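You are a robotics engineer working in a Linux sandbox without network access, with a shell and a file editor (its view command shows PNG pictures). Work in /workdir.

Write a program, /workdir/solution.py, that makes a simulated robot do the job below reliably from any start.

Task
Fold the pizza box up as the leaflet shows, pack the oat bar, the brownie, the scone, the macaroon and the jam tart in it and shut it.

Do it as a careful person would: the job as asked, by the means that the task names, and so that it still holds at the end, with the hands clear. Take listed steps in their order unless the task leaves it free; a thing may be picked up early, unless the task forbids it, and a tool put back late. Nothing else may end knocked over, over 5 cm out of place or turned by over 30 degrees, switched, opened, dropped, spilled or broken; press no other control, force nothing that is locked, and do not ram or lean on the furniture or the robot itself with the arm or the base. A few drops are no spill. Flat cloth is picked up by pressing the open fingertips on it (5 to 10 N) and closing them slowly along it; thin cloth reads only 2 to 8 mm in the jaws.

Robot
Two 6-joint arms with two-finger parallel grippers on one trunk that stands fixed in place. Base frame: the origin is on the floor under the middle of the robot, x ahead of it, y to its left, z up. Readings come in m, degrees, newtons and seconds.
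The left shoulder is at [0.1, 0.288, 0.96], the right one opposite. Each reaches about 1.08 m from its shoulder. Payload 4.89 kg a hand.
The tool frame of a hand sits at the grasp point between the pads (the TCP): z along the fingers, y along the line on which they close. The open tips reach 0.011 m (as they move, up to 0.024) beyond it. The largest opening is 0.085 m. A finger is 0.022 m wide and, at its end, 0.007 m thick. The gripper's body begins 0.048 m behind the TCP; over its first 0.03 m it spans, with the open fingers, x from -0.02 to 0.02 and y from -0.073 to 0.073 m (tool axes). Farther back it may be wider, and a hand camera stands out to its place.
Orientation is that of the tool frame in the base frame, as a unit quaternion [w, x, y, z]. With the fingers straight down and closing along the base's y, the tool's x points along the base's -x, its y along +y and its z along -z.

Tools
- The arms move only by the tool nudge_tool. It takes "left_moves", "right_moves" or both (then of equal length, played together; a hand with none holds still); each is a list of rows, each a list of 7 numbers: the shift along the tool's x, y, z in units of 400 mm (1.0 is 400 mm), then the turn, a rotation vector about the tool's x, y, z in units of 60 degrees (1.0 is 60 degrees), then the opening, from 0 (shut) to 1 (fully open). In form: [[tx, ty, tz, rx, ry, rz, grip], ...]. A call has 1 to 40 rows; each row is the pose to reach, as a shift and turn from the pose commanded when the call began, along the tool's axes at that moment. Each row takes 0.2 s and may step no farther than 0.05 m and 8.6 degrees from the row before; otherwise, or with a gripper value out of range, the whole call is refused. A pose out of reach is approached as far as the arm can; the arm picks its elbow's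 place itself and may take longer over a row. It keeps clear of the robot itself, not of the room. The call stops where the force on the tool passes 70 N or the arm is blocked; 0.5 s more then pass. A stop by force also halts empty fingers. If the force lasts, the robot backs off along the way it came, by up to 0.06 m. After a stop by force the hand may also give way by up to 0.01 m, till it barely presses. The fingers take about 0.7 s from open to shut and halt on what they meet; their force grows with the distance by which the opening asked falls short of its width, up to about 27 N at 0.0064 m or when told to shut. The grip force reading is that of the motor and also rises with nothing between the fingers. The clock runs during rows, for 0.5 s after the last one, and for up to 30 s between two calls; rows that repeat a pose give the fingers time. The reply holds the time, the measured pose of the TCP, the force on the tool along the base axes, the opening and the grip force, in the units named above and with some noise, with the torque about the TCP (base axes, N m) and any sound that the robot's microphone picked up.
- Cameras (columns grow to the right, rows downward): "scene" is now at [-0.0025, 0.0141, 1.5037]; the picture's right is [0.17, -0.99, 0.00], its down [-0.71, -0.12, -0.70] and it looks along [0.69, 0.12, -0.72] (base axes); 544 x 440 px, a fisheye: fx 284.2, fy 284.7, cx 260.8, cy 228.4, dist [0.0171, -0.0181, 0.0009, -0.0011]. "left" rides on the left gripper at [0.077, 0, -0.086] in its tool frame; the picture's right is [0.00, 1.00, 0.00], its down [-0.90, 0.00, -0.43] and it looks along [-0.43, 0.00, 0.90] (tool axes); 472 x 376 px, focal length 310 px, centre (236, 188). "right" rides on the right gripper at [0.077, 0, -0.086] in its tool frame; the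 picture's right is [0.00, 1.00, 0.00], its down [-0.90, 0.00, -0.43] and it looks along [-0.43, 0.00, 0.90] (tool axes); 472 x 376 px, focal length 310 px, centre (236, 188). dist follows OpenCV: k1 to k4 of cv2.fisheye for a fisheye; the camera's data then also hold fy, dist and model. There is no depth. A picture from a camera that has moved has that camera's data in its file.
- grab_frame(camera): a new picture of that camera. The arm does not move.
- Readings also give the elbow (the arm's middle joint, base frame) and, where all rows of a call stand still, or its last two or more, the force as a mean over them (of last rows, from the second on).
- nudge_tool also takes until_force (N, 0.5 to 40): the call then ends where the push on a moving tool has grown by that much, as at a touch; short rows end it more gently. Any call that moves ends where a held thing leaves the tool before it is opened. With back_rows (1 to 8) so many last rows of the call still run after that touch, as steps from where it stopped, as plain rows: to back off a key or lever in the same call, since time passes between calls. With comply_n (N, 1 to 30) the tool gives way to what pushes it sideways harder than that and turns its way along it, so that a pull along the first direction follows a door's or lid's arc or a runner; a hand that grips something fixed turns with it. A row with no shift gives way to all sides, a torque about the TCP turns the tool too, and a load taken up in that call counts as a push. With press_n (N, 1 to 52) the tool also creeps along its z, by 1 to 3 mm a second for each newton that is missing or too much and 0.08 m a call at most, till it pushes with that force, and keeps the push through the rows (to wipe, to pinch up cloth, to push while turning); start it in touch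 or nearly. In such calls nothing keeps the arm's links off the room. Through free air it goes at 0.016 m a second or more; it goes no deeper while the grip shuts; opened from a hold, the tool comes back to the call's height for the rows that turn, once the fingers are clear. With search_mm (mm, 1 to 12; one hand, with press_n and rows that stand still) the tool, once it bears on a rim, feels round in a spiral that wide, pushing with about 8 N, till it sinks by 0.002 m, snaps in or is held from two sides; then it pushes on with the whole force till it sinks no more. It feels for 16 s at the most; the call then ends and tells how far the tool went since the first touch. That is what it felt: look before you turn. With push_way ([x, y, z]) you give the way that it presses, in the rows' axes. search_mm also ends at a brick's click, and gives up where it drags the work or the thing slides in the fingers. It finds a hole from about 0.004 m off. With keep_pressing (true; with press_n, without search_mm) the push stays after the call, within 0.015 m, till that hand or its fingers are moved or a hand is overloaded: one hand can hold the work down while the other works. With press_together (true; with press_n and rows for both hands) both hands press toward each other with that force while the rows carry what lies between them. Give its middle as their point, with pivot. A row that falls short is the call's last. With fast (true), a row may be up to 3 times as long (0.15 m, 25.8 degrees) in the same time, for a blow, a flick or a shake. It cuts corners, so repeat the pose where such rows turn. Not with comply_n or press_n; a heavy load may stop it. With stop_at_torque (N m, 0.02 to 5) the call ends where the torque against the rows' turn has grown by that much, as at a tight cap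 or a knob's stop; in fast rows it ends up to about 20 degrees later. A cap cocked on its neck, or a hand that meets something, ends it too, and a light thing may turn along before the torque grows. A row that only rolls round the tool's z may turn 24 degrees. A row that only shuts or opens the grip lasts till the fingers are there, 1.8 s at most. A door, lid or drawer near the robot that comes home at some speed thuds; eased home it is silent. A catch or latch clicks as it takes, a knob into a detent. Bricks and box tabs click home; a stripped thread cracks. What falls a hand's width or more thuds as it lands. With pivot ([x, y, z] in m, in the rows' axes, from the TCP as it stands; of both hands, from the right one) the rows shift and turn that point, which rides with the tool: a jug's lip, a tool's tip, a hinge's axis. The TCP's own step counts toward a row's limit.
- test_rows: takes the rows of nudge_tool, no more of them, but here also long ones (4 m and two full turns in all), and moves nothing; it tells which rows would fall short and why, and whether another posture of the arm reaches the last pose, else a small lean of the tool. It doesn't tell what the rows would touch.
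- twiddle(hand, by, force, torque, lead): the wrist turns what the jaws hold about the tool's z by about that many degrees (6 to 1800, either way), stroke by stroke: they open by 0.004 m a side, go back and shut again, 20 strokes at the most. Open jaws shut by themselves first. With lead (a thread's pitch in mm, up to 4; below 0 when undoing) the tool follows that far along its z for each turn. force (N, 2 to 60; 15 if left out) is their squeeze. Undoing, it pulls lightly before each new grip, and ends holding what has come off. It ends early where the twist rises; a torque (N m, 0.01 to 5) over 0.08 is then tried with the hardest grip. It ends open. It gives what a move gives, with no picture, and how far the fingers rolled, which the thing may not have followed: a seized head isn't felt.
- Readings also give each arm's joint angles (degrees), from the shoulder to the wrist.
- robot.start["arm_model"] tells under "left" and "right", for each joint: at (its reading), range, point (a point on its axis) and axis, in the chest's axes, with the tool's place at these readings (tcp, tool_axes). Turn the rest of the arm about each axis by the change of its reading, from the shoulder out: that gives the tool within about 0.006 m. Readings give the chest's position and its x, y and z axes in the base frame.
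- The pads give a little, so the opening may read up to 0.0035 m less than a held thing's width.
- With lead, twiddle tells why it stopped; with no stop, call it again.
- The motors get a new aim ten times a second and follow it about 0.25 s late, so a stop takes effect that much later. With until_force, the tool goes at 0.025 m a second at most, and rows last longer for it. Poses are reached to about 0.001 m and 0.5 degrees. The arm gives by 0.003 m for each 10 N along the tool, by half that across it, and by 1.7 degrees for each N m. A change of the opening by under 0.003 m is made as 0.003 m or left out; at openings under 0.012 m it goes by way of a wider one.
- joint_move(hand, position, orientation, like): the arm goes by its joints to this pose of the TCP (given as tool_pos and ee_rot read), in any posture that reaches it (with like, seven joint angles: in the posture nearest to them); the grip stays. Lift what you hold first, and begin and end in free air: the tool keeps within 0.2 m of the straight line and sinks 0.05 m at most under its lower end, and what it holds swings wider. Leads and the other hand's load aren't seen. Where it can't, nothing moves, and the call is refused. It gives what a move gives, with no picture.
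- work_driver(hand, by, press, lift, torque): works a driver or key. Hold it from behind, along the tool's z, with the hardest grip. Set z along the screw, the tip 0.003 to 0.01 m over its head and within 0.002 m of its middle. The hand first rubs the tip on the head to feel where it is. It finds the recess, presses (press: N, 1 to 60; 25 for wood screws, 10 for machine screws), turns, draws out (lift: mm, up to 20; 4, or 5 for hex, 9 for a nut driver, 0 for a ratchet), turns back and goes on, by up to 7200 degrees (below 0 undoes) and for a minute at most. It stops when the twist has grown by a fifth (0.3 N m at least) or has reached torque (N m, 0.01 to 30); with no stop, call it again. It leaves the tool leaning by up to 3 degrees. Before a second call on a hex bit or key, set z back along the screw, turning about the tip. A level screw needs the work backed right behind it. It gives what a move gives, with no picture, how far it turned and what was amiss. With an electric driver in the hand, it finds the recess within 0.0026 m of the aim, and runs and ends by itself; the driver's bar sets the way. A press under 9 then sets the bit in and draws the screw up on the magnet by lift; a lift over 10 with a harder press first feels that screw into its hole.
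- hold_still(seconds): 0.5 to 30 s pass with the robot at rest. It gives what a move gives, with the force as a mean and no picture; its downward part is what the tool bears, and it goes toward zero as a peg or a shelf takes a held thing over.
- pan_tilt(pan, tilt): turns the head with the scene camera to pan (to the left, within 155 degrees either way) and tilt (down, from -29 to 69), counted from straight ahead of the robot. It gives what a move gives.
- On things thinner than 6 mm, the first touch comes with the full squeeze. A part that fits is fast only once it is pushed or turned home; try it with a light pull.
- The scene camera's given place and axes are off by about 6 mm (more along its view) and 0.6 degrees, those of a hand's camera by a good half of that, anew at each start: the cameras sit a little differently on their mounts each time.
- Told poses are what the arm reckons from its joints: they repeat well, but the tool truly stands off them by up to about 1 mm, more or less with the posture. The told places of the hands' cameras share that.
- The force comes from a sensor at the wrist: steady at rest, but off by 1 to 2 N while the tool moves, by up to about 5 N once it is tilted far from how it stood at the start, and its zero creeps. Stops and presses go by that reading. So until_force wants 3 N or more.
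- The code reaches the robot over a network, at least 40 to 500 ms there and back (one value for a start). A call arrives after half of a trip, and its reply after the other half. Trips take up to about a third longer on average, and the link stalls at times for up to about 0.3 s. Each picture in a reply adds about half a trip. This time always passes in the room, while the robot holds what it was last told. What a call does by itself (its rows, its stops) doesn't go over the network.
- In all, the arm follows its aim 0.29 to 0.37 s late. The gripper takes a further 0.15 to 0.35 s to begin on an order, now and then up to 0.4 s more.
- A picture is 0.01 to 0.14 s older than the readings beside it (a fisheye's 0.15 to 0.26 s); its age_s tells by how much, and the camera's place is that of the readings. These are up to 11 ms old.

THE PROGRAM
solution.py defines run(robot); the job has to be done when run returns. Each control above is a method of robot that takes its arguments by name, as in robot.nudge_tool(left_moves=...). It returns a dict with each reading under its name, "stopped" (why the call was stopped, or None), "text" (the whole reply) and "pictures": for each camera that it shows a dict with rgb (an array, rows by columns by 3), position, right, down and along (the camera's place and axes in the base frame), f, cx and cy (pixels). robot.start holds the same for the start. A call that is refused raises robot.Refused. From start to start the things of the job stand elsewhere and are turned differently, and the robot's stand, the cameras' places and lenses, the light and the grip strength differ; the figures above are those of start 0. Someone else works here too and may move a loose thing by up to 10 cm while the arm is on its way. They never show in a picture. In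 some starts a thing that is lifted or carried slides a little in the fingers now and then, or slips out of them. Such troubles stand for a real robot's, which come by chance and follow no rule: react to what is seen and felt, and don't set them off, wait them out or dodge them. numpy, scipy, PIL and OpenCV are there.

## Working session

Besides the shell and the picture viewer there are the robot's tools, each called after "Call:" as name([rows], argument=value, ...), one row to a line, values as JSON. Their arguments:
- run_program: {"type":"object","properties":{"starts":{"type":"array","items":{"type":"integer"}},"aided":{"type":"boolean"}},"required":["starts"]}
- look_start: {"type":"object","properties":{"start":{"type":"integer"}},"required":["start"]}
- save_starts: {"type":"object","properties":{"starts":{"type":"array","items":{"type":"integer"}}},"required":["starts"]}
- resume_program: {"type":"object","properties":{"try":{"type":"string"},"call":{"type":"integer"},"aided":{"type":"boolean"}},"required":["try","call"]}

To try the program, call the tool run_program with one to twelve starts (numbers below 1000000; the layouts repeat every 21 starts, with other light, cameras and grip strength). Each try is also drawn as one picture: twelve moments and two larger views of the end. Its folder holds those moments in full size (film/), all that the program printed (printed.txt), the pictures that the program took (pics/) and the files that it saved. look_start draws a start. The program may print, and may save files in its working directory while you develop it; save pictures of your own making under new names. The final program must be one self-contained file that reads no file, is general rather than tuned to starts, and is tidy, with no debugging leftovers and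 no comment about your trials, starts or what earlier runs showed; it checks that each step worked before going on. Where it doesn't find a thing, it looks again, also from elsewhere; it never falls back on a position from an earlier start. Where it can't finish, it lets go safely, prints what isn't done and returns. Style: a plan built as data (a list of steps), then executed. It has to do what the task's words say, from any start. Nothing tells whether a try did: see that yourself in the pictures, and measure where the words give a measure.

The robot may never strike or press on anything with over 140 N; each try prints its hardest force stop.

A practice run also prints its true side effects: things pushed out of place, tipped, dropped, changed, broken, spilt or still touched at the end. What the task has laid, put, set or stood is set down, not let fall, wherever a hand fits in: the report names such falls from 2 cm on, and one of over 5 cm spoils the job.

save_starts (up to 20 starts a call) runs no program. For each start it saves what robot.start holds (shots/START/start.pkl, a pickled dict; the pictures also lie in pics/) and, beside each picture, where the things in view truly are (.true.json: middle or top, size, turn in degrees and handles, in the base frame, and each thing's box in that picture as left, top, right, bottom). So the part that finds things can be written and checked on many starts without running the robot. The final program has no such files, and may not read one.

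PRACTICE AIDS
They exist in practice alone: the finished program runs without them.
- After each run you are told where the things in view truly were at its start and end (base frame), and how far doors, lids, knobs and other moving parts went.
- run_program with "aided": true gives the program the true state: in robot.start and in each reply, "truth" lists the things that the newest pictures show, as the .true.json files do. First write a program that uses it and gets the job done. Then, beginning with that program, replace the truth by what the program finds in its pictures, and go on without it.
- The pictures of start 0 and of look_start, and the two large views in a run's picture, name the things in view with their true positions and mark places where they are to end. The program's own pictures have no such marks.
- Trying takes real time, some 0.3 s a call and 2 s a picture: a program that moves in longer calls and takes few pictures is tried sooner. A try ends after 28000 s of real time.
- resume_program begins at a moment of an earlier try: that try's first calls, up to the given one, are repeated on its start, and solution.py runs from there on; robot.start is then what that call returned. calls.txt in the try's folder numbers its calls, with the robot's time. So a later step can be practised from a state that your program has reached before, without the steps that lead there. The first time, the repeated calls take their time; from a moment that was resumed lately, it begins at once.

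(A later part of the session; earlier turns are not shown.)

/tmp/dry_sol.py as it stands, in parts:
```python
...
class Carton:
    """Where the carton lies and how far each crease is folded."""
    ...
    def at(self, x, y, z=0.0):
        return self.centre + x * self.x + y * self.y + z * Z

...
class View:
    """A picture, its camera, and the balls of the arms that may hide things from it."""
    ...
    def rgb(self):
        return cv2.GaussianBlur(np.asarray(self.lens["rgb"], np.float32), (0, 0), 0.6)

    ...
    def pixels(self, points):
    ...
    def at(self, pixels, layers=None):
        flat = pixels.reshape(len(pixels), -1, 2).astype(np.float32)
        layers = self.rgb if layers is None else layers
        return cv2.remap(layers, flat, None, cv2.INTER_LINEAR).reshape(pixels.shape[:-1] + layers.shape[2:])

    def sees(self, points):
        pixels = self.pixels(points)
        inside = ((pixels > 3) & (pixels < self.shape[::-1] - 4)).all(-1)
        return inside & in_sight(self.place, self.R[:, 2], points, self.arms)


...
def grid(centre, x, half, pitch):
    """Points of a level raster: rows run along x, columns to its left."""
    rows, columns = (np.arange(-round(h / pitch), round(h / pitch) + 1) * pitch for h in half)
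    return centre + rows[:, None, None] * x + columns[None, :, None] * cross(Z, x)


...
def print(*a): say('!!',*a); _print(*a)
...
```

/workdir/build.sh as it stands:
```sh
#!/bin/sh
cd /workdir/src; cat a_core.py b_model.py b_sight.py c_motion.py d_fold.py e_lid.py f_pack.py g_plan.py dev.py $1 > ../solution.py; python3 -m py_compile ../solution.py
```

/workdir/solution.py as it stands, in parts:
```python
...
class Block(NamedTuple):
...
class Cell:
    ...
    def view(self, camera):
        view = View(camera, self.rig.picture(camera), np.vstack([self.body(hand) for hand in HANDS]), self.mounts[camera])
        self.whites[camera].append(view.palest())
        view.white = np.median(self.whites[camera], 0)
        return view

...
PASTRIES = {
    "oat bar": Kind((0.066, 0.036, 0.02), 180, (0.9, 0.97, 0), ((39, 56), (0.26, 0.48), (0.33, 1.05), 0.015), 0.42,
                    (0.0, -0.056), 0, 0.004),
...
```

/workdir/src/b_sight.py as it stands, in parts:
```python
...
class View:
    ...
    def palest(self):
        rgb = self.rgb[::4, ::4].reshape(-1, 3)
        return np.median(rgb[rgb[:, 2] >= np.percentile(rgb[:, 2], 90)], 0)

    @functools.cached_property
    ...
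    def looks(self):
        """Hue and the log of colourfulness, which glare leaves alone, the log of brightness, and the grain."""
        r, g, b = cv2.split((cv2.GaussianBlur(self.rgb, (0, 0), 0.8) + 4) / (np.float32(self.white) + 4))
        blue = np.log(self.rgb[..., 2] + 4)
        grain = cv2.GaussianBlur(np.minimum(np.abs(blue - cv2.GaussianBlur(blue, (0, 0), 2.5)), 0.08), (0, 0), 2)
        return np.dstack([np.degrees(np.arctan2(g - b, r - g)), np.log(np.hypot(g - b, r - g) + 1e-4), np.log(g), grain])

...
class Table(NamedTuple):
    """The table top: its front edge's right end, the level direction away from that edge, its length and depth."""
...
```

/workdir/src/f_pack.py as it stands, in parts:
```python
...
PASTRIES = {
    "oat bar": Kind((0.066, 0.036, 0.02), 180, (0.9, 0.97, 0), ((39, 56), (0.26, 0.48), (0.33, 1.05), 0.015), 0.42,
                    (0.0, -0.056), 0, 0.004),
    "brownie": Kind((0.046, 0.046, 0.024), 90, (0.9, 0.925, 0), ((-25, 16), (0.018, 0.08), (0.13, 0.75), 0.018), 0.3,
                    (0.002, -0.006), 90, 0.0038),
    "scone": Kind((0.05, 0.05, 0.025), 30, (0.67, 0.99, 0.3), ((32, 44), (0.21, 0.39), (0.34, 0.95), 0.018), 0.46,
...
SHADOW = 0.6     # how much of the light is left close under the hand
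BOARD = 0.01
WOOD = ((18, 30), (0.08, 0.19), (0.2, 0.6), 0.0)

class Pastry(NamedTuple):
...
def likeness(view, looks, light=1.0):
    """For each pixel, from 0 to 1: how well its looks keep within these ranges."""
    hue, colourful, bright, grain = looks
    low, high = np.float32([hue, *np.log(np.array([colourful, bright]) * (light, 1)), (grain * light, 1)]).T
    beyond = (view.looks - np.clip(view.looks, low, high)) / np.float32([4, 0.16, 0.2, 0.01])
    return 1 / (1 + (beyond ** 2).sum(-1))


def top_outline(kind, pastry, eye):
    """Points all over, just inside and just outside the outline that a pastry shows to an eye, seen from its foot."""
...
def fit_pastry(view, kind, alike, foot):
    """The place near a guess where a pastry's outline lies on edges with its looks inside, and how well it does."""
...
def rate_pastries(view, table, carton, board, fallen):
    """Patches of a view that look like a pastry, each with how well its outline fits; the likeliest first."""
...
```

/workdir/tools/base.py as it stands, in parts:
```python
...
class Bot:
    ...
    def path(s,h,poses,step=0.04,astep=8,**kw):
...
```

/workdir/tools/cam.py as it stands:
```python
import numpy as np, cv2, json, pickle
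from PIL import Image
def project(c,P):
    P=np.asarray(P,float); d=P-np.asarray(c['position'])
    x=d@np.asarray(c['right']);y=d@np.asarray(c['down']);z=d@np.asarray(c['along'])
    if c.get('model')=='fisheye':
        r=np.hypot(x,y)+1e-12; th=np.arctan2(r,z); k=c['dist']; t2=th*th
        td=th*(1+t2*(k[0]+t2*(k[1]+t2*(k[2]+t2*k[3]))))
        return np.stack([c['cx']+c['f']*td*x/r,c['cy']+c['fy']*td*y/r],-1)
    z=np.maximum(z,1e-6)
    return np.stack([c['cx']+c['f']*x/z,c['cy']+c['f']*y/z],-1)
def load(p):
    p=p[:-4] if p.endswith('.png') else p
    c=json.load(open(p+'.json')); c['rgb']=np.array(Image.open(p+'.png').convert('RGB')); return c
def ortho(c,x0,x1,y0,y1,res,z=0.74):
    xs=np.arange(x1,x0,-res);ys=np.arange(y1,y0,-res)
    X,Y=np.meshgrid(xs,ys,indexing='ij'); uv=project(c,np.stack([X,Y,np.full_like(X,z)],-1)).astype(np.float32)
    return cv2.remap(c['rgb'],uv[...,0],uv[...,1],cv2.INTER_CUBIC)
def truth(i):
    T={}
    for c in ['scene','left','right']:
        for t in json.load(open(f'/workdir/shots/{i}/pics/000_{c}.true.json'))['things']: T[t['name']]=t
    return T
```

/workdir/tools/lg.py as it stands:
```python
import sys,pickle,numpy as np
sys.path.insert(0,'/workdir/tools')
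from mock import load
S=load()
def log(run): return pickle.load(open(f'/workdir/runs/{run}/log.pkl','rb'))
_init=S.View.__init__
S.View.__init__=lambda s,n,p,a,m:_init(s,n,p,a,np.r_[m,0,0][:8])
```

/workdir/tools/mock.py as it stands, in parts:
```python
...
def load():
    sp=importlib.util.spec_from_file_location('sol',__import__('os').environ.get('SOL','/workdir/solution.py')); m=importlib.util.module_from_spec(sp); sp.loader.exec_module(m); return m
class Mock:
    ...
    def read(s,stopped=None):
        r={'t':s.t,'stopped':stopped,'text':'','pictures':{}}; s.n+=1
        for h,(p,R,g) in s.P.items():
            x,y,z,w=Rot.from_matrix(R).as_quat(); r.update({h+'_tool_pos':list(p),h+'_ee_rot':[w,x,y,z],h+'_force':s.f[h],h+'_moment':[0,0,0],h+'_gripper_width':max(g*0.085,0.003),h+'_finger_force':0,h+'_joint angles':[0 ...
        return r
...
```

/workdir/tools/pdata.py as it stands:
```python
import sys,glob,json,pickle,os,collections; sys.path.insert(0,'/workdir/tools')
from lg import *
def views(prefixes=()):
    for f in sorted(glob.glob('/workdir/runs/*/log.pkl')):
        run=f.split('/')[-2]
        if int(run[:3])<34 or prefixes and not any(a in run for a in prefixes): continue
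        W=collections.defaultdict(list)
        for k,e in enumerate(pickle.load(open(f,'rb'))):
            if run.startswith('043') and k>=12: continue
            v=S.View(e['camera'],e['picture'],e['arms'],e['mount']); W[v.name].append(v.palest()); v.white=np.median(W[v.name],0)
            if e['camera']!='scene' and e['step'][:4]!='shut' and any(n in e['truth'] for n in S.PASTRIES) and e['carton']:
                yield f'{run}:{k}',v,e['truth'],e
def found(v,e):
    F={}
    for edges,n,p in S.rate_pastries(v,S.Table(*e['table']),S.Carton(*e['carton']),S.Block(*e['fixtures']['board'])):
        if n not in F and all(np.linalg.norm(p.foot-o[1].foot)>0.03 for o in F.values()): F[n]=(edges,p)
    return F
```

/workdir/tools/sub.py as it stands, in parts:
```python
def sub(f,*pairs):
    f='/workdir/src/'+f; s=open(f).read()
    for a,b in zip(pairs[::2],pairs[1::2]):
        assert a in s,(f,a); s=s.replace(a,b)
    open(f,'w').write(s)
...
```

View /tmp/m.png

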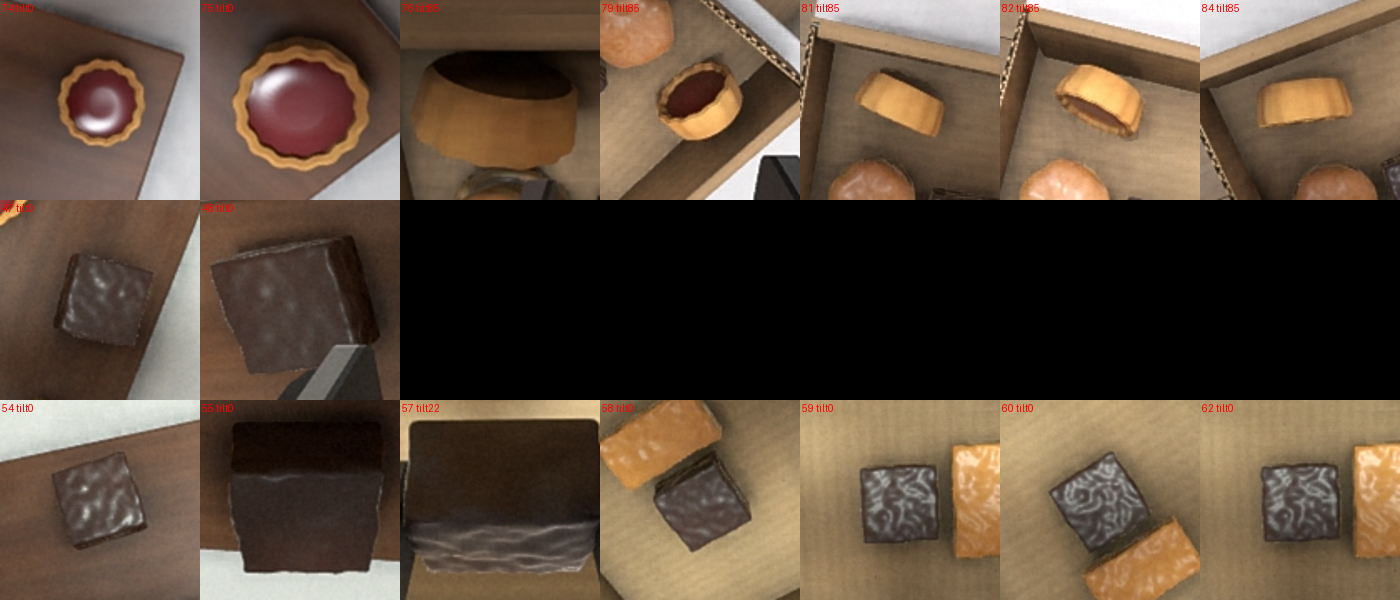

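```bash
cd /workdir && cat > /tmp/b1.py <<'E'
import sys; sys.path.insert(0,'/workdir/tools')
from pdata import *
np.set_printoptions(precision=3,suppress=True,linewidth=200)
name=sys.argv[1]
for tag,v,T,e in views(sys.argv[2:]):
    t=T.get(name)
    if not t or not e['step'].startswith(('pack','see')): continue
    p=np.array([*t['centre'][:2],t['foot_top_z'][0]]); d=np.linalg.norm(p-v.place); k=S.PASTRIES[name]
    if p[2]<0.756 and 0.24<d<0.42 and v.sees(S.grid(p+[0,0,0.015],S.X,(0.03,0.03),0.03)).all():
        ring=S.top_outline(k,S.Pastry(p,t['yaw']),v.place)[0]; px=v.pixels(p+ring)[None]; L=v.at(px,v.looks)[0]; L[:,1:3]=np.exp(L[:,1:3])
        alike=S.likeness(v,k.looks); s,_=S.fit_pastry(v,k,alike,p)
        print(tag,v.name[0],'white',v.white.round(),'rgb',np.median(v.at(px)[0],0).round(),'hue',np.percentile(L[:,0],(20,50,80)).round(),'col',np.percentile(L[:,1],(20,50,80)),'br %.2f gr %.3f'%(np.median(L[:,2]),np.median(L[:,3])),'alike %.2f score %.2f'%(v.at(px,alike).mean(),s))
E
python3 /tmp/b1.py brownie 065_start457 | head -24; python3 /tmp/b1.py brownie 065_start44 065_start43 065_start455 065_start461 | sort -k27 -n | awk '{print $NF, $0}' | sort -n | head -14 | cut -d' ' -f2-
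```

```text
065_start457:47 r white [252. 254. 249.] rgb [74. 61. 55.] hue [17. 19. 23.] col [0.047 0.053 0.06 ] br 0.25 gr 0.055 alike 0.57 score 0.37
065_start457:54 r white [252. 254. 249.] rgb [92. 78. 71.] hue [18. 20. 23.] col [0.046 0.058 0.064] br 0.32 gr 0.064 alike 0.51 score 0.34
065_start457:58 r white [252. 254. 248.] rgb [86. 72. 65.] hue [18. 20. 22.] col [0.048 0.054 0.065] br 0.29 gr 0.055 alike 0.54 score 0.25
065_start457:59 r white [252. 254. 249.] rgb [93. 85. 80.] hue [20. 24. 29.] col [0.023 0.031 0.039] br 0.35 gr 0.068 alike 0.32 score 0.18
065_start457:60 r white [252. 254. 249.] rgb [100.  93.  89.] hue [20. 26. 31.] col [0.021 0.026 0.031] br 0.38 gr 0.067 alike 0.29 score 0.17
065_start457:62 r white [252. 254. 249.] rgb [91. 82. 77.] hue [19. 22. 30.] col [0.024 0.03  0.038] br 0.35 gr 0.067 alike 0.40 score 0.19
065_start457:64 r white [252. 254. 249.] rgb [96. 89. 83.] hue [19. 23. 30.] col [0.021 0.029 0.036] br 0.36 gr 0.068 alike 0.37 score 0.16
065_start457:69 r white [253. 254. 249.] rgb [99. 88. 82.] hue [20. 23. 27.] col [0.034 0.047 0.06 ] br 0.36 gr 0.066 alike 0.31 score 0.15
065_start457:75 r white [253. 254. 250.] rgb [99. 88. 82.] hue [19. 23. 27.] col [0.036 0.048 0.058] br 0.36 gr 0.067 alike 0.35 score 0.12
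065_start457:78 r white [253. 254. 249.] rgb [88. 81. 76.] hue [20. 25. 32.] col [0.021 0.028 0.036] br 0.33 gr 0.068 alike 0.29 score 0.15
065_start457:80 r white [253. 254. 249.] rgb [93. 85. 80.] hue [20. 24. 29.] col [0.023 0.03  0.038] br 0.36 gr 0.067 alike 0.31 score 0.14
065_start457:85 r white [253. 254. 249.] rgb [103.  90.  84.] hue [19. 21. 25.] col [0.034 0.05  0.061] br 0.37 gr 0.066 alike 0.43 score 0.22
065_start457:91 r white [253. 254. 250.] rgb [83. 72. 65.] hue [19. 23. 26.] col [0.036 0.047 0.056] br 0.30 gr 0.061 alike 0.36 score 0.15
065_start457:94 r white [253. 254. 250.] rgb [84. 74. 69.] hue [22. 25. 31.] col [0.028 0.037 0.043] br 0.31 gr 0.065 alike 0.25 score 0.11
065_start457:96 r white [253. 254. 250.] rgb [85. 80. 77.] hue [21. 26. 34.] col [0.021 0.025 0.029] br 0.33 gr 0.066 alike 0.26 score 0.12
065_start457:101 r white [253. 254. 249.] rgb [110. 105.  99.] hue [19. 24. 29.] col [0.018 0.028 0.041] br 0.43 gr 0.069 alike 0.33 score 0.15
065_start457:107 r white [253. 254. 250.] rgb [85. 73. 67.] hue [21. 24. 27.] col [0.036 0.049 0.056] br 0.30 gr 0.060 alike 0.29 score 0.14
065_start457:110 r white [253. 254. 249.] rgb [76. 67. 61.] hue [21. 23. 28.] col [0.027 0.035 0.042] br 0.28 gr 0.066 alike 0.32 score 0.15
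065_start457:112 r white [253. 254. 249.] rgb [99. 92. 87.] hue [20. 24. 30.] col [0.024 0.029 0.038] br 0.38 gr 0.067 alike 0.30 score 0.15
065_start457:117 r white [253. 254. 249.] rgb [112.  98.  91.] hue [17. 20. 23.] col [0.041 0.056 0.069] br 0.40 gr 0.067 alike 0.54 score 0.24
065_start457:123 r white [252. 254. 249.] rgb [83. 70. 64.] hue [17. 20. 23.] col [0.043 0.051 0.061] br 0.29 gr 0.058 alike 0.56 score 0.25
065_start457:126 r white [253. 254. 249.] rgb [102.  93.  88.] hue [19. 22. 28.] col [0.027 0.037 0.044] br 0.38 gr 0.068 alike 0.38 score 0.20
065_start457:128 r white [253. 254. 249.] rgb [85. 75. 68.] hue [18. 22. 27.] col [0.034 0.046 0.055] br 0.31 gr 0.060 alike 0.43 score 0.19
065_start457:131 l white [201. 209. 208.] rgb [84. 76. 72.] hue [11. 13. 14.] col [0.052 0.058 0.067] br 0.38 gr 0.060 alike 1.00 score 0.71
065_start438:46 l white [255. 255. 255.] rgb [143. 143. 148.] hue [-116.  -99.  -75.] col [0.017 0.02  0.027] br 0.57 gr 0.063 alike 0.04 score 0.08
065_start438:55 l white [255. 255. 255.] rgb [137. 139. 144.] hue [-115. -101.  -73.] col [0.017 0.02  0.025] br 0.55 gr 0.063 alike 0.04 score 0.08
065_start438:53 l white [255. 255. 255.] rgb [103. 102. 106.] hue [-102.  -64.  -23.] col [0.017 0.019 0.023] br 0.41 gr 0.062 alike 0.29 score 0.20
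065_start438:90 l white [255. 255. 255.] rgb [119. 114. 116.] hue [-64. -26.  -5.] col [0.016 0.022 0.03 ] br 0.46 gr 0.062 alike 0.55 score 0.47
065_start438:91 l white [255. 255. 255.] rgb [99. 97. 99.] hue [-56. -26.  -8.] col [0.014 0.018 0.024] br 0.40 gr 0.061 alike 0.52 score 0.48
065_start438:82 l white [255. 255. 255.] rgb [127. 121. 123.] hue [-65. -21.  -8.] col [0.019 0.024 0.03 ] br 0.48 gr 0.064 alike 0.62 score 0.49
065_start438:64 l white [255. 255. 255.] rgb [60. 47. 45.] hue [10. 11. 13.] col [0.045 0.048 0.051] br 0.20 gr 0.011 alike 0.71 score 0.51
065_start438:76 l white [255. 255. 255.] rgb [130. 124. 126.] hue [-51. -20.  -4.] col [0.02  0.026 0.034] br 0.49 gr 0.062 alike 0.62 score 0.53
065_start438:89 l white [255. 255. 255.] rgb [131. 123. 125.] hue [-65. -17.  -6.] col [0.02  0.025 0.032] br 0.49 gr 0.065 alike 0.65 score 0.53
065_start438:83 l white [255. 255. 255.] rgb [67. 61. 62.] hue [-22.  -5.   0.] col [0.016 0.019 0.023] br 0.25 gr 0.055 alike 0.79 score 0.60
065_start461:54 r white [227. 224. 214.] rgb [70. 57. 51.] hue [11. 13. 15.] col [0.047 0.054 0.058] br 0.27 gr 0.062 alike 1.00 score 0.62
065_start461:58 r white [226. 222. 212.] rgb [78. 62. 55.] hue [12. 13. 15.] col [0.06  0.064 0.068] br 0.29 gr 0.050 alike 0.99 score 0.62
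065_start438:69 l white [255. 255. 255.] rgb [93. 85. 85.] hue [-30.  -7.   3.] col [0.018 0.027 0.033] br 0.35 gr 0.061 alike 0.80 score 0.65
065_start446:46 l white [233. 232. 233.] rgb [111. 102. 103.] hue [-11.  -5.   0.] col [0.029 0.034 0.04 ] br 0.45 gr 0.069 alike 0.91 score 0.65
```

```bash
cd /workdir && cat > /tmp/w1.py <<'E'
import sys,glob,pickle,collections; sys.path.insert(0,'/workdir/tools')
from lg import *
np.set_printoptions(precision=3,suppress=True,linewidth=220)
def old(rgb): return np.median(rgb[rgb[:,2]>=np.percentile(rgb[:,2],90)],0)
def new(rgb,cut,pc):
    u=rgb[rgb.max(1)<cut]; c=np.median(u[u[:,2]>=np.percentile(u[:,2],pc)],0); return c
out=[]
for f in sorted(glob.glob('/workdir/runs/0[56][0-9]_*/log.pkl')):
    run=f.split('/')[-2]
    if run[:3] not in('053','054','055','056','065'): continue
    L=pickle.load(open(f,'rb'))
    for cam in('left','right'):
        W=[];card=[]
        for e in L:
            if e['camera']!=cam: continue
            v=S.View(cam,e['picture'],e['arms'],e['mount']); rgb=v.rgb[::4,::4].reshape(-1,3)
            W.append([old(rgb),new(rgb,245,90),new(rgb,245,96),new(rgb,235,96)])
            if e['carton'] and e['step'].startswith(('find','fold the near side','draw')):
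                c=S.Carton(*e['carton']); P=S.grid(c.at(0,0,0.003),c.x,(0.07,0.07),0.01).reshape(-1,3); ok=v.sees(P)
                if ok.sum()>40: card.append(np.median(v.at(v.pixels(P[ok])[None])[0],0))
        if len(W)<5 or not card: continue
        W=np.array(W); w=np.median(W,0); card=np.median(card,0)
        out.append((w[0].max(),run,cam,w,card))
for m,run,cam,w,card in sorted(out,key=lambda x:x[0])[::-1]:
    t=lambda x:-np.diff(np.log(x+4))
    if m>240 or hash(run+cam)%5==0: print(run,cam[0],w[0].round(),'card',card.round(),'card tint by old/new:',*[(t(card)-t(x)).round(3) for x in w])
A=np.array([[(lambda t:t(card)-t(x))(lambda x:-np.diff(np.log(x+4))) for x in w] for m,run,cam,w,card in out]); M=np.array([o[0] for o in out])
print('unclipped',(M<240).sum(),A[M<240].mean(0),A[M<240].std(0)); print('clipped',(M>=248).sum(),A[M>=248].mean(0),A[M>=248].std(0))
E
time python3 /tmp/w1.py
```

```text
065_start438 l [255. 255. 255.] card [180. 158. 123.] card tint by old/new: [0.129 0.24 ] [0.132 0.193] [0.163 0.258] [0.149 0.262]
056_start369 l [255. 255. 255.] card [222. 182. 139.] card tint by old/new: [0.193 0.259] [0.083 0.21 ] [0.148 0.237] [0.136 0.233]
065_start444 l [209. 240. 254.] card [176. 172. 148.] card tint by old/new: [0.151 0.208] [0.14  0.218] [0.155 0.231] [0.147 0.224]
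065_start457 r [251. 254. 248.] card [208. 181. 133.] card tint by old/new: [0.149 0.273] [0.159 0.255] [0.159 0.257] [0.157 0.256]
065_start453 r [244. 228. 217.] card [168. 129.  92.] card tint by old/new: [0.193 0.278] [0.192 0.265] [0.19  0.277] [0.189 0.276]
065_start422 l [244. 241. 234.] card [196. 163. 121.] card tint by old/new: [0.17 0.26] [0.167 0.259] [0.169 0.262] [0.17  0.258]
053_start5 l [242. 238. 235.] card [179. 145. 108.] card tint by old/new: [0.187 0.275] [0.184 0.272] [0.188 0.278] [0.189 0.277]
056_start392 l [235. 224. 216.] card [196. 157. 116.] card tint by old/new: [0.162 0.258] [0.161 0.248] [0.158 0.253] [0.161 0.256]
065_start446 r [230. 228. 229.] card [184. 154. 119.] card tint by old/new: [0.163 0.249] [0.163 0.249] [0.166 0.25 ] [0.161 0.25 ]
055_start315 l [227. 221. 217.] card [182. 151. 113.] card tint by old/new: [0.157 0.262] [0.157 0.262] [0.16  0.261] [0.158 0.262]
065_start455 l [208. 212. 222.] card [177. 153. 125.] card tint by old/new: [0.163 0.238] [0.163 0.238] [0.159 0.239] [0.159 0.239]
056_start366 r [220. 217. 218.] card [195. 164. 125.] card tint by old/new: [0.158 0.267] [0.158 0.267] [0.159 0.267] [0.159 0.267]
056_start360 l [216. 219. 211.] card [180. 154. 114.] card tint by old/new: [0.168 0.258] [0.168 0.258] [0.171 0.262] [0.168 0.261]
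055_start329 l [212. 204. 204.] card [177. 145. 110.] card tint by old/new: [0.16  0.266] [0.16  0.266] [0.166 0.269] [0.166 0.269]
055_start356 r [211. 206. 206.] card [169. 137. 105.] card tint by old/new: [0.178 0.256] [0.178 0.256] [0.177 0.257] [0.177 0.258]
055_start329 r [200. 206. 210.] card [167. 146. 113.] card tint by old/new: [0.162 0.262] [0.163 0.262] [0.164 0.262] [0.164 0.262]
065_start457 l [199. 207. 206.] card [164. 144. 109.] card tint by old/new: [0.164 0.266] [0.164 0.266] [0.165 0.266] [0.165 0.266]
056_start360 r [187. 200. 203.] card [166. 150. 117.] card tint by old/new: [0.161 0.261] [0.161 0.261] [0.162 0.259] [0.162 0.259]
065_start449 r [202. 197. 194.] card [153. 125.  92.] card tint by old/new: [0.173 0.273] [0.173 0.273] [0.178 0.274] [0.178 0.274]
053_start1 l [197. 197. 187.] card [147. 122.  86.] card tint by old/new: [0.181 0.278] [0.181 0.278] [0.181 0.279] [0.181 0.279]
065_start422 r [193. 195. 190.] card [164. 140. 104.] card tint by old/new: [0.165 0.259] [0.165 0.259] [0.169 0.263] [0.169 0.263]
054_start227 r [188. 189. 193.] card [170. 143. 111.] card tint by old/new: [0.171 0.263] [0.171 0.263] [0.17  0.267] [0.17  0.267]
054_start228 r [186. 192. 192.] card [161. 141. 107.] card tint by old/new: [0.164 0.263] [0.164 0.263] [0.164 0.263] [0.164 0.263]
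055_start352 r [173. 180. 191.] card [137. 120.  96.] card tint by old/new: [0.17  0.263] [0.17  0.263] [0.172 0.261] [0.172 0.263]
053_start106 l [190. 188. 177.] card [164. 137.  97.] card tint by old/new: [0.164 0.272] [0.164 0.272] [0.167 0.272] [0.167 0.272]
055_start315 r [185. 189. 185.] card [161. 139. 105.] card tint by old/new: [0.158 0.257] [0.158 0.257] [0.164 0.259] [0.164 0.259]
054_start226 l [177. 182. 185.] card [146. 127.  98.] card tint by old/new: [0.165 0.262] [0.165 0.262] [0.169 0.263] [0.169 0.263]
056_start365 r [173. 182. 184.] card [163. 144. 111.] card tint by old/new: [0.167 0.265] [0.167 0.265] [0.165 0.264] [0.165 0.264]
055_start352 l [164. 169. 177.] card [132. 114.  90.] card tint by old/new: [0.171 0.271] [0.171 0.271] [0.173 0.271] [0.173 0.271]
054_start213 l [164. 172. 173.] card [127. 109.  84.] card tint by old/new: [0.191 0.253] [0.191 0.253] [0.193 0.257] [0.193 0.257]
056_start371 l [171. 171. 172.] card [147. 121.  92.] card tint by old/new: [0.184 0.266] [0.184 0.266] [0.184 0.27 ] [0.184 0.27 ]
065_start447 r [170. 168. 166.] card [146. 122.  90.] card tint by old/new: [0.165 0.275] [0.165 0.275] [0.166 0.273] [0.166 0.273]
054_start224 l [163. 166. 163.] card [135. 115.  86.] card tint by old/new: [0.168 0.271] [0.168 0.271] [0.179 0.274] [0.179 0.274]
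054_start213 r [147. 158. 164.] card [127. 114.  89.] card tint by old/new: [0.177 0.266] [0.177 0.266] [0.175 0.264] [0.175 0.264]
054_start227 l [161. 161. 162.] card [122. 100.  75.] card tint by old/new: [0.197 0.279] [0.197 0.279] [0.199 0.279] [0.199 0.279]
056_start371 r [158. 159. 162.] card [140. 117.  90.] card tint by old/new: [0.183 0.262] [0.183 0.262] [0.18  0.263] [0.18  0.263]
unclipped 99 [[0.173 0.265]
 [0.173 0.265]
 [0.175 0.266]
 [0.175 0.266]] [[0.013 0.01 ]
 [0.013 0.01 ]
 [0.013 0.01 ]
 [0.013 0.01 ]]
clipped 4 [[0.156 0.245]
 [0.129 0.219]
 [0.156 0.246]
 [0.147 0.244]] [[0.023 0.025]
 [0.028 0.023]
 [0.005 0.012]
 [0.008 0.016]]
real	0m22.973s
user	0m19.:00s
sys	0m2.251s
```

```bash
cd /workdir && cat > /tmp/s1.py <<'E'
import sys; sys.path.insert(0,'/workdir/tools')
from pdata import *
np.set_printoptions(precision=3,suppress=True,linewidth=200)
for tag,v,T,e in views(['063_start360','064_','065_start446']):
  for name,k in S.PASTRIES.items():
    t=T.get(name)
    if not t or not 60<t['tilt']<120: continue
    c=np.array(t['centre']); d=np.linalg.norm(c-v.place)
    if 0.2<d<0.42 and v.sees(S.grid(c,S.X,(0.03,0.03),0.03)).all():
        P=S.grid(c+[0,0,0.015],S.X,(0.008,0.008),0.002).reshape(-1,3); px=v.pixels(P)[None]; L=v.at(px,v.looks)[0]; L[:,1:3]=np.exp(L[:,1:3]); ray=c-v.place
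        print(tag,name,v.name[0],'slant %.0f'%np.degrees(np.arccos(-ray[2]/d)),'hue',np.percentile(L[:,0],(15,50,85)).round(),'col',np.percentile(L[:,1],(15,50,85)),'br',np.percentile(L[:,2],(15,50,85)).round(2),'gr %.3f'%(np.median(L[:,3])),'alike %.2f'%v.at(px,S.likeness(v,k.looks)).mean())
E
python3 /tmp/s1.py | awk 'NR<=14 || NR%3==0'; python3 - <<'E'
import sys; sys.path.insert(0,'/workdir/tools')
from pdata import *
np.set_printoptions(precision=3,suppress=True,linewidth=200)
A=[]
for tag,v,T,e in views(['065_start44']):
    if e['step'].startswith('pack the oat'):
        c=S.Carton(*e['carton']); P=S.grid(c.at(0,0.03,0.003),c.x,(0.07,0.04),0.005).reshape(-1,3); P=P[v.sees(P)]
        if len(P)>100: L=v.at(v.pixels(P)[None],v.looks)[0]; L[:,1:3]=np.exp(L[:,1:3]); print('card',tag,*np.percentile(L,(10,50,90),axis=0).T)
E
```

```text
063_start360:16 scone r slant 11 hue [50. 55. 57.] col [0.139 0.197 0.234] br [0.4  0.51 0.61] gr 0.066 alike 0.20
063_start360:17 scone r slant 15 hue [48. 59. 63.] col [0.201 0.25  0.321] br [0.65 0.76 0.88] gr 0.061 alike 0.20
063_start360:18 scone r slant 20 hue [54. 57. 59.] col [0.17  0.224 0.255] br [0.54 0.62 0.71] gr 0.065 alike 0.14
063_start360:20 scone r slant 20 hue [53. 56. 58.] col [0.156 0.207 0.237] br [0.5  0.57 0.66] gr 0.064 alike 0.14
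063_start360:22 scone r slant 26 hue [51. 53. 55.] col [0.148 0.188 0.209] br [0.44 0.49 0.56] gr 0.063 alike 0.16
063_start360:24 scone r slant 18 hue [53. 59. 64.] col [0.186 0.245 0.299] br [0.64 0.77 0.85] gr 0.063 alike 0.13
064_start363:10 brownie l slant 9 hue [ 7. 12. 17.] col [0.04  0.052 0.057] br [0.2  0.22 0.3 ] gr 0.059 alike 0.95
064_start363:11 brownie l slant 13 hue [13. 15. 18.] col [0.055 0.062 0.065] br [0.22 0.23 0.26] gr 0.045 alike 0.91
064_start363:12 brownie l slant 11 hue [10. 14. 18.] col [0.048 0.055 0.06 ] br [0.17 0.18 0.2 ] gr 0.048 alike 0.92
064_start363:13 brownie l slant 1 hue [10. 14. 16.] col [0.047 0.057 0.062] br [0.21 0.23 0.28] gr 0.054 alike 0.98
064_start363:16 oat bar l slant 8 hue [52. 54. 55.] col [0.304 0.347 0.368] br [0.75 0.81 0.85] gr 0.056 alike 1.00
064_start363:17 oat bar l slant 10 hue [46. 47. 49.] col [0.256 0.274 0.278] br [0.44 0.47 0.5 ] gr 0.028 alike 0.95
064_start365:10 brownie l slant 9 hue [ 1. 10. 14.] col [0.035 0.046 0.056] br [0.22 0.29 0.35] gr 0.066 alike 1.00
064_start365:11 brownie l slant 12 hue [ 9. 14. 16.] col [0.068 0.082 0.093] br [0.3  0.34 0.41] gr 0.062 alike 0.82
064_start366:10 brownie l slant 10 hue [-5.  5. 10.] col [0.034 0.042 0.052] br [0.37 0.44 0.58] gr 0.067 alike 1.00
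065_start446:81 jam tart r slant 6 hue [49. 51. 53.] col [0.361 0.385 0.396] br [0.66 0.71 0.77] gr 0.027 alike 0.01
065_start446:86 jam tart r slant 19 hue [49. 52. 55.] col [0.377 0.404 0.412] br [0.71 0.79 0.84] gr 0.026 alike 0.01
065_start446:97 jam tart r slant 31 hue [49. 52. 55.] col [0.361 0.389 0.395] br [0.69 0.75 0.81] gr 0.038 alike 0.01
065_start446:105 jam tart l slant 24 hue [48. 50. 53.] col [0.335 0.391 0.407] br [0.61 0.71 0.79] gr 0.024 alike 0.01
065_start446:116 jam tart l slant 13 hue [49. 52. 54.] col [0.342 0.392 0.4  ] br [0.65 0.76 0.81] gr 0.031 alike 0.01
065_start446:123 jam tart l slant 23 hue [48. 50. 53.] col [0.332 0.378 0.391] br [0.6  0.7  0.75] gr 0.033 alike 0.01
065_start446:134 jam tart l slant 25 hue [47. 50. 52.] col [0.283 0.342 0.352] br [0.5  0.62 0.66] gr 0.040 alike 0.01
card 065_start444:56 [42.44  46.024 48.376] [0.123 0.163 0.176] [0.292 0.493 0.549] [0.012 0.017 0.059]
card 065_start444:59 [48.889 50.51  52.157] [0.199 0.212 0.225] [0.707 0.758 0.829] [0.007 0.009 0.012]
card 065_start444:60 [47.868 51.292 53.144] [0.176 0.19  0.202] [0.596 0.656 0.706] [0.009 0.012 0.015]
card 065_start444:61 [50.013 51.706 53.298] [0.165 0.184 0.193] [0.593 0.664 0.69 ] [0.009 0.012 0.015]
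card 065_start446:49 [43.753 48.092 51.815] [0.132 0.169 0.19 ] [0.391 0.55  0.646] [0.006 0.008 0.011]
card 065_start446:50 [43.342 48.959 51.786] [0.119 0.156 0.17 ] [0.333 0.496 0.57 ] [0.009 0.011 0.014]
card 065_start446:51 [43.608 45.006 47.793] [0.136 0.163 0.178] [0.392 0.472 0.548] [0.009 0.011 0.014]
card 065_start447:48 [44.518 47.021 50.242] [0.15  0.176 0.197] [0.438 0.567 0.661] [0.008 0.01  0.014]
card 065_start447:49 [43.761 47.254 49.083] [0.126 0.159 0.175] [0.359 0.503 0.562] [0.011 0.014 0.017]
card 065_start447:50 [43.996 45.517 47.534] [0.121 0.148 0.162] [0.358 0.435 0.464] [0.012 0.015 0.019]
card 065_start449:49 [43.504 45.876 49.313] [0.143 0.162 0.289] [0.375 0.441 0.563] [0.009 0.013 0.054]
card 065_start449:50 [45.918 48.524 51.382] [0.136 0.179 0.196] [0.405 0.563 0.643] [0.01  0.012 0.015]
card 065_start449:51 [44.845 46.569 48.658] [0.132 0.155 0.169] [0.382 0.456 0.529] [0.01  0.013 0.016]
```

```bash
cd /workdir && python3 - <<'E'
import sys; sys.path.insert(0,'tools')
from sub import *
sub('b_sight.py','''        rgb = self.rgb[::4, ::4].reshape(-1, 3)
        return np.median(rgb[rgb[:, 2] >= np.percentile(rgb[:, 2], 90)], 0)
''','''        """The colour of the palest things in view; its cast is read from those that are not overexposed."""
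        rgb = self.rgb[::4, ::4].reshape(-1, 3)
        unclipped = rgb[rgb.max(1) < 245]
        bright, cast = (np.median(part[part[:, 2] >= np.percentile(part[:, 2], rank)], 0)
                        for part, rank in ((rgb, 90), (unclipped, 96)))
        return cast * bright.sum() / cast.sum()
''')
sub('f_pack.py','''    beyond = (view.looks - np.clip(view.looks, low, high)) / np.float32([4, 0.16, 0.2, 0.01])
''','''    beyond = (view.looks - np.clip(view.looks, low, high)) / np.float32([4, 0.16, 0.2, 0.01])
    beyond[..., 0] *= np.minimum(np.exp(view.looks[..., 1]) / GREYISH, 1) ** 2
''','''BOARD = 0.01
''','''GREYISH = 0.06   # the colourfulness below which a hue tells less and less
BOARD = 0.01
''')
E
cp solution.py /tmp/v_old.py; ./build.sh; cp solution.py /tmp/v_new.py
cat > /tmp/ev.py <<'E'
import sys,os,time; sys.path.insert(0,'/workdir/tools')
from pdata import *
if os.environ.get('G'): S.GREYISH=float(os.environ['G'])
CL={('065_start438','left'),('056_start369','left'),('065_start444','left'),('065_start457','right')}
res=collections.defaultdict(list); n=0
for tag,v,T,e in views(['056_start369','056_start371','056_start366','065_']):
    run,k=tag.split(':'); clipped=(run,v.name) in CL
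    if not e['step'].startswith(('pack','see')) or int(k)%(2 if clipped else 7): continue
    if run=='065_start457' and int(k)>100: continue
    F={}
    for s,nm,p in S.rate_pastries(v,S.Table(*e['table']),S.Carton(*e['carton']),S.Block(*e['fixtures']['board']),{}):
        if nm not in F and all(np.linalg.norm(p.foot-o[1].foot)>0.03 for o in F.values()) and s>0.1: F[nm]=(s,p)
    for nm,kind in S.PASTRIES.items():
        t=T.get(nm); s,p=F.get(nm,(0,None)); c=t and np.array([*t['centre'][:2],t['foot_top_z'][0]])
        right=t and p and np.linalg.norm((p.foot-c)[:2])<0.008
        if p and not right: res[nm,'false'].append((round(float(s),2),tag))
        if t and not t['tilt'] and c[2]<0.756 and 0.24<np.linalg.norm(c-v.place)<0.38 and v.sees(S.grid(c+[0,0,0.015],S.X,(0.04,0.04),0.02)).all(): res[nm,'clip' if clipped else 'true'].append((round(float(s),2) if right else 0,tag))
for nm,kind in S.PASTRIES.items():
    o=f'{nm} sure {kind.sure}'
    for g in('true','clip'): a=sorted(res[nm,g]); o+=f" | {g} n{len(a)} miss {sum(x[0]<=kind.sure for x in a)} p10/50 {np.percentile([x[0] for x in a],(10,50)).round(2)}"
    print(o,'| false',sorted(res[nm,'false'])[::-1][:3], '| low', sorted(res[nm,'true']+res[nm,'clip'])[:3])
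E
(SOL=/tmp/v_old.py python3 /tmp/ev.py > /tmp/e_old.txt & SOL=/tmp/v_new.py python3 /tmp/ev.py > /tmp/e_new.txt; wait); cat /tmp/e_old.txt; echo; cat /tmp/e_new.txt
```

```text
oat bar sure 0.42 | true n27 miss 0 p10/50 [0.87 0.91] | clip n21 miss 2 p10/50 [0.47 0.83] | false [(0.38, '065_start449:70'), (0.26, '065_start446:105'), (0.2, '065_start446:63')] | low [(0, '056_start369:72'), (0, '065_start438:62'), (0.47, '056_start369:66')]
brownie sure 0.3 | true n26 miss 0 p10/50 [0.66 0.72] | clip n20 miss 9 p10/50 [0.12 0.36] | false [(0.19, '065_start438:46'), (0.16, '056_start371:77'), (0.12, '065_start444:84')] | low [(0, '065_start438:46'), (0.11, '065_start457:94'), (0.12, '065_start457:96')]
scone sure 0.46 | true n20 miss 2 p10/50 [0.47 0.79] | clip n7 miss 0 p10/50 [0.58 0.69] | false [(0.54, '065_start439:49'), (0.53, '065_start449:49'), (0.5, '065_start457:50')] | low [(0.42, '065_start433:70'), (0.46, '065_start433:77'), (0.47, '065_start447:63')]
macaroon sure 0.28 | true n20 miss 0 p10/50 [0.51 0.63] | clip n9 miss 0 p10/50 [0.4  0.56] | false [(0.49, '065_start438:62'), (0.37, '065_start449:70'), (0.31, '065_start439:70')] | low [(0.37, '065_start438:82'), (0.39, '065_start447:70'), (0.41, '065_start438:90')]
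jam tart sure 0.3 | true n13 miss 0 p10/50 [0.69 0.83] | clip n7 miss 0 p10/50 [0.58 0.72] | false [(0.45, '065_start439:77'), (0.39, '065_start449:77'), (0.33, '065_start438:88')] | low [(0.39, '065_start438:78'), (0.64, '065_start422:91'), (0.68, '056_start366:77')]

oat bar sure 0.42 | true n27 miss 0 p10/50 [0.86 0.91] | clip n21 miss 4 p10/50 [0.   0.84] | false [(0.38, '065_start449:70'), (0.26, '065_start446:105'), (0.2, '065_start446:63')] | low [(0, '056_start369:66'), (0, '056_start369:72'), (0, '065_start438:62')]
brownie sure 0.3 | true n26 miss 0 p10/50 [0.68 0.73] | clip n20 miss 0 p10/50 [0.6  0.77] | false [(0.17, '056_start371:84'), (0.17, '056_start371:77'), (0.16, '056_start371:70')] | low [(0.52, '065_start438:64'), (0.55, '065_start438:46'), (0.58, '065_start453:63')]
scone sure 0.46 | true n20 miss 2 p10/50 [0.47 0.79] | clip n7 miss 0 p10/50 [0.66 0.81] | false [(0.54, '065_start439:49'), (0.52, '065_start457:50'), (0.28, '065_start449:49')] | low [(0.42, '065_start433:70'), (0.45, '065_start433:77'), (0.47, '065_start447:63')]
macaroon sure 0.28 | true n20 miss 0 p10/50 [0.51 0.63] | clip n9 miss 1 p10/50 [0.34 0.53] | false [(0.54, '056_start369:66'), (0.43, '065_start438:62'), (0.37, '065_start449:70')] | low [(0, '056_start369:72'), (0.4, '065_start447:70'), (0.43, '065_start438:82')]
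jam tart sure 0.3 | true n13 miss 0 p10/50 [0.7  0.82] | clip n7 miss 0 p10/50 [0.64 0.74] | false [(0.45, '065_start439:77'), (0.36, '065_start438:88'), (0.19, '056_start369:78')] | low [(0.57, '065_start438:78'), (0.63, '065_start422:91'), (0.69, '056_start366:77')]
```

```bash
cd /workdir && python3 /tmp/b1.py "oat bar" 056_start369 065_start438 065_start444 065_start457 | awk '{print $NF, $0}' | sort -n | head -14 | cut -d' ' -f2-; python3 - <<'E'
import sys; sys.path.insert(0,'/workdir/tools')
from lg import *
from PIL import Image
ims=[log(r)[k]['picture']['rgb'] for r,k in(('056_start369',66),('065_start438',62),('065_start433',70),('065_start439',49),('065_start439',77),('065_start438',88))]
Image.fromarray(np.vstack([np.hstack(ims[:3]),np.hstack(ims[3:])])).save('/tmp/m.png')
E
```

```text
056_start369:51 l white [264. 253. 247.] rgb [254. 214. 120.] hue [70. 72. 75.] col [0.352 0.375 0.391] br 0.85 gr 0.037 alike 0.06 score 0.11
056_start369:65 l white [263. 253. 247.] rgb [255. 212. 117.] hue [67. 70. 73.] col [0.345 0.371 0.386] br 0.84 gr 0.035 alike 0.10 score 0.12
056_start369:73 l white [263. 253. 248.] rgb [254. 227. 167.] hue [67. 74. 87.] col [0.191 0.224 0.276] br 0.90 gr 0.057 alike 0.08 score 0.15
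056_start369:43 l white [264. 253. 247.] rgb [254. 224. 157.] hue [64. 72. 85.] col [0.201 0.248 0.3  ] br 0.88 gr 0.059 alike 0.13 score 0.19
056_start369:45 l white [264. 253. 247.] rgb [254. 223. 157.] hue [64. 73. 87.] col [0.201 0.244 0.298] br 0.88 gr 0.059 alike 0.13 score 0.19
056_start369:72 l white [263. 253. 247.] rgb [255. 204. 113.] hue [63. 66. 68.] col [0.346 0.372 0.388] br 0.81 gr 0.037 alike 0.20 score 0.24
065_start438:62 l white [247. 256. 260.] rgb [254. 222. 144.] hue [61. 65. 69.] col [0.289 0.345 0.386] br 0.88 gr 0.054 alike 0.24 score 0.30
056_start369:66 l white [264. 253. 247.] rgb [254. 209. 136.] hue [60. 63. 71.] col [0.236 0.295 0.334] br 0.83 gr 0.056 alike 0.32 score 0.40
056_start369:58 l white [264. 253. 247.] rgb [255. 198. 110.] hue [60. 62. 64.] col [0.355 0.377 0.394] br 0.79 gr 0.036 alike 0.37 score 0.41
065_start457:99 r white [252. 257. 246.] rgb [158. 109.  63.] hue [38. 40. 41.] col [0.249 0.26  0.274] br 0.43 gr 0.031 alike 0.92 score 0.58
065_start457:83 r white [252. 257. 245.] rgb [158. 109.  62.] hue [38. 40. 41.] col [0.249 0.258 0.271] br 0.43 gr 0.033 alike 0.92 score 0.59
065_start457:152 r white [251. 256. 244.] rgb [163. 113.  63.] hue [40. 41. 42.] col [0.26  0.273 0.278] br 0.45 gr 0.038 alike 0.97 score 0.67
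065_start457:67 r white [252. 257. 244.] rgb [169. 117.  67.] hue [39. 40. 41.] col [0.263 0.273 0.287] br 0.46 gr 0.030 alike 0.96 score 0.70
065_start457:145 r white [251. 257. 244.] rgb [168. 120.  69.] hue [40. 42. 43.] col [0.252 0.267 0.282] br 0.48 gr 0.048 alike 0.95 score 0.72
```

View /tmp/m.png

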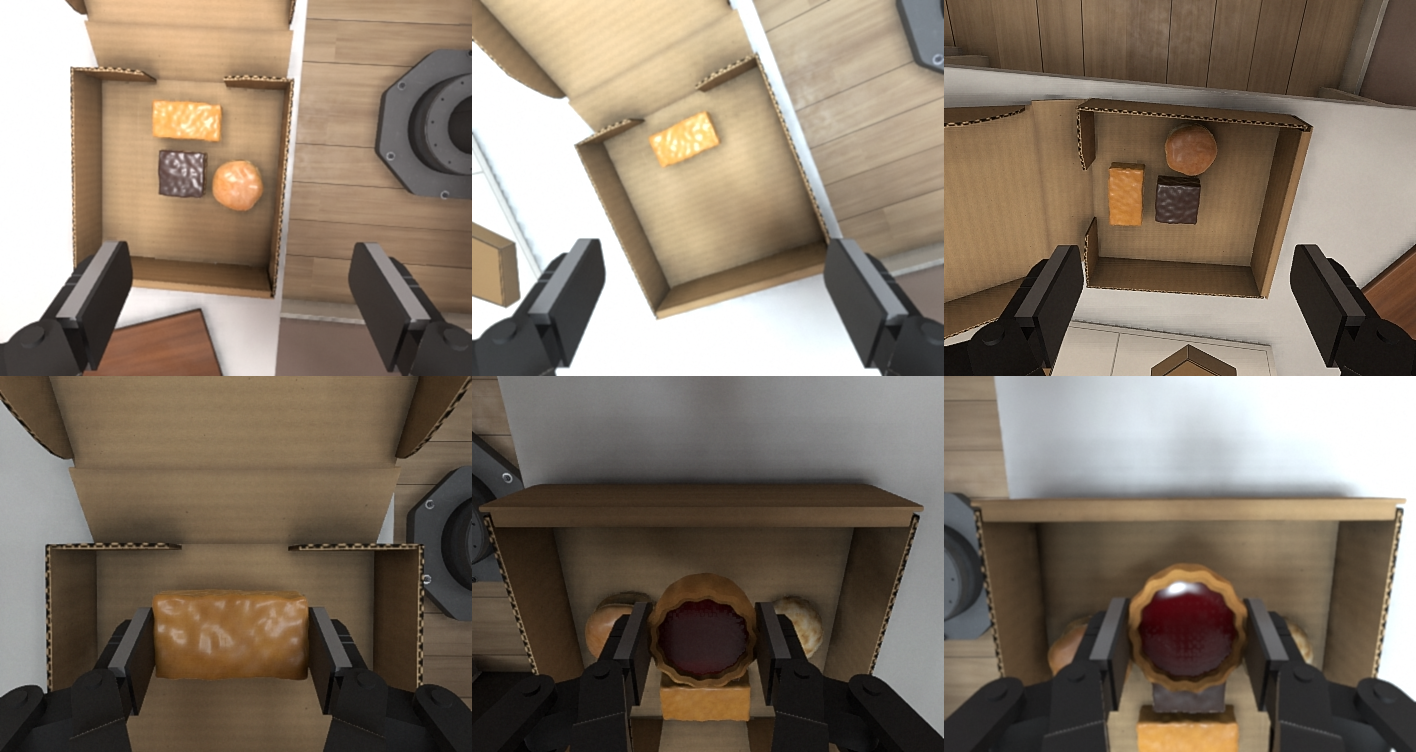

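```bash
cd /workdir && sed -i "s/int(k)%(2 if clipped else 7): continue/int(k)%(1 if clipped else 6) or v.place[2]<0.98: continue/; s/if run=='065_start457' and int(k)>100/if run=='065_start457' and int(k)>70/" /tmp/ev.py
sed 's/((39, 56), (0.26, 0.48), (0.33, 1.05), 0.015)/((39, 68), (0.26, 0.48), (0.33, 1.05), 0.015)/' solution.py > /tmp/v1.py
python3 - <<'E'
s=open('/workdir/solution.py').read()
a='''    beyond[..., 0] *= np.minimum(np.exp(view.looks[..., 1]) / GREYISH, 1) ** 2
'''
s=s.replace(a,a+'''    beyond[..., 0] /= 1 + 3 * ((view.rgb[..., 0] > 250) & (beyond[..., 0] > 0))
''')
open('/tmp/v2.py','w').write(s)
E
(SOL=/tmp/v1.py python3 /tmp/ev.py > /tmp/e_old.txt & SOL=/tmp/v2.py python3 /tmp/ev.py > /tmp/e_new.txt; wait); cat /tmp/e_old.txt; echo; cat /tmp/e_new.txt; grep -n "look\|!!\|#" runs/065_start444/trace.txt | head -5; sed -n 1,3p runs/065_start444/printed.txt
```

```text
oat bar sure 0.42 | true n22 miss 0 p10/50 [0.84 0.91] | clip n36 miss 1 p10/50 [0.63 0.86] | false [(0.17, '065_start446:108')] | low [(0.37, '056_start369:51'), (0.47, '056_start369:73'), (0.54, '056_start369:45')]
brownie sure 0.3 | true n23 miss 0 p10/50 [0.66 0.8 ] | clip n34 miss 0 p10/50 [0.61 0.77] | false [(0.17, '056_start371:84'), (0.15, '065_start457:68'), (0.15, '065_start457:66')] | low [(0.52, '065_start438:64'), (0.53, '065_start438:55'), (0.55, '065_start438:46')]
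scone sure 0.46 | true n23 miss 0 p10/50 [0.64 0.83] | clip n20 miss 2 p10/50 [0.62 0.8 ] | false [(0.14, '065_start446:90'), (0.1, '065_start457:70'), (0.1, '065_start446:108')] | low [(0.42, '056_start369:47'), (0.43, '065_start438:75'), (0.49, '056_start366:78')]
macaroon sure 0.28 | true n26 miss 0 p10/50 [0.59 0.64] | clip n27 miss 1 p10/50 [0.4  0.63] | false [(0.16, '065_start457:64'), (0.16, '065_start457:62'), (0.15, '065_start457:59')] | low [(0.23, '056_start369:72'), (0.35, '056_start369:79'), (0.4, '056_start369:47')]
jam tart sure 0.3 | true n16 miss 0 p10/50 [0.66 0.86] | clip n16 miss 0 p10/50 [0.52 0.74] | false [] | low [(0.41, '056_start369:81'), (0.46, '065_start438:91'), (0.57, '065_start438:78')]

oat bar sure 0.42 | true n22 miss 0 p10/50 [0.84 0.91] | clip n36 miss 2 p10/50 [0.52 0.85] | false [(0.17, '065_start446:108')] | low [(0.25, '056_start369:73'), (0.35, '056_start369:51'), (0.46, '056_start369:45')]
brownie sure 0.3 | true n23 miss 0 p10/50 [0.66 0.8 ] | clip n34 miss 0 p10/50 [0.61 0.77] | false [(0.17, '056_start371:84'), (0.15, '065_start457:68'), (0.15, '065_start457:66')] | low [(0.52, '065_start438:64'), (0.53, '065_start438:55'), (0.55, '065_start438:46')]
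scone sure 0.46 | true n23 miss 0 p10/50 [0.64 0.83] | clip n20 miss 1 p10/50 [0.65 0.8 ] | false [(0.14, '065_start446:90'), (0.1, '065_start457:70'), (0.1, '065_start446:108')] | low [(0.43, '065_start438:75'), (0.49, '056_start366:78'), (0.63, '065_start444:90')]
macaroon sure 0.28 | true n26 miss 0 p10/50 [0.59 0.64] | clip n27 miss 0 p10/50 [0.44 0.63] | false [(0.16, '065_start457:64'), (0.16, '065_start457:62'), (0.15, '065_start457:59')] | low [(0.33, '056_start369:72'), (0.4, '065_start438:89'), (0.43, '065_start438:82')]
jam tart sure 0.3 | true n16 miss 0 p10/50 [0.66 0.86] | clip n16 miss 0 p10/50 [0.52 0.74] | false [] | low [(0.41, '056_start369:81'), (0.46, '065_start438:91'), (0.57, '065_start438:78')]
32:!! find the blank: the views of the blank do not agree
67:    # err [0.  0.6] 0.1 top 0.7395 table [ 0.143 -0.672] 1.172 0.479 {'l': [-1.3, 0.6], 'r': [1.3, -0.5]}
72:67 153.5 left join<travel<look<together n18  p[0.7045, -0.3014, 0.933] F[-2.4, -1.6, -2.4] w0.0853 g0.1 oF[-7.0, 4.0, 41.0]  
73:68 154.9 hold_still wait<_view<look<together<lift_edge
74:69  grab_frame _view<look<together<lift_edge<fold_up
find the blank: the views of the blank do not agree
The box is folded, packed and shut.
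```

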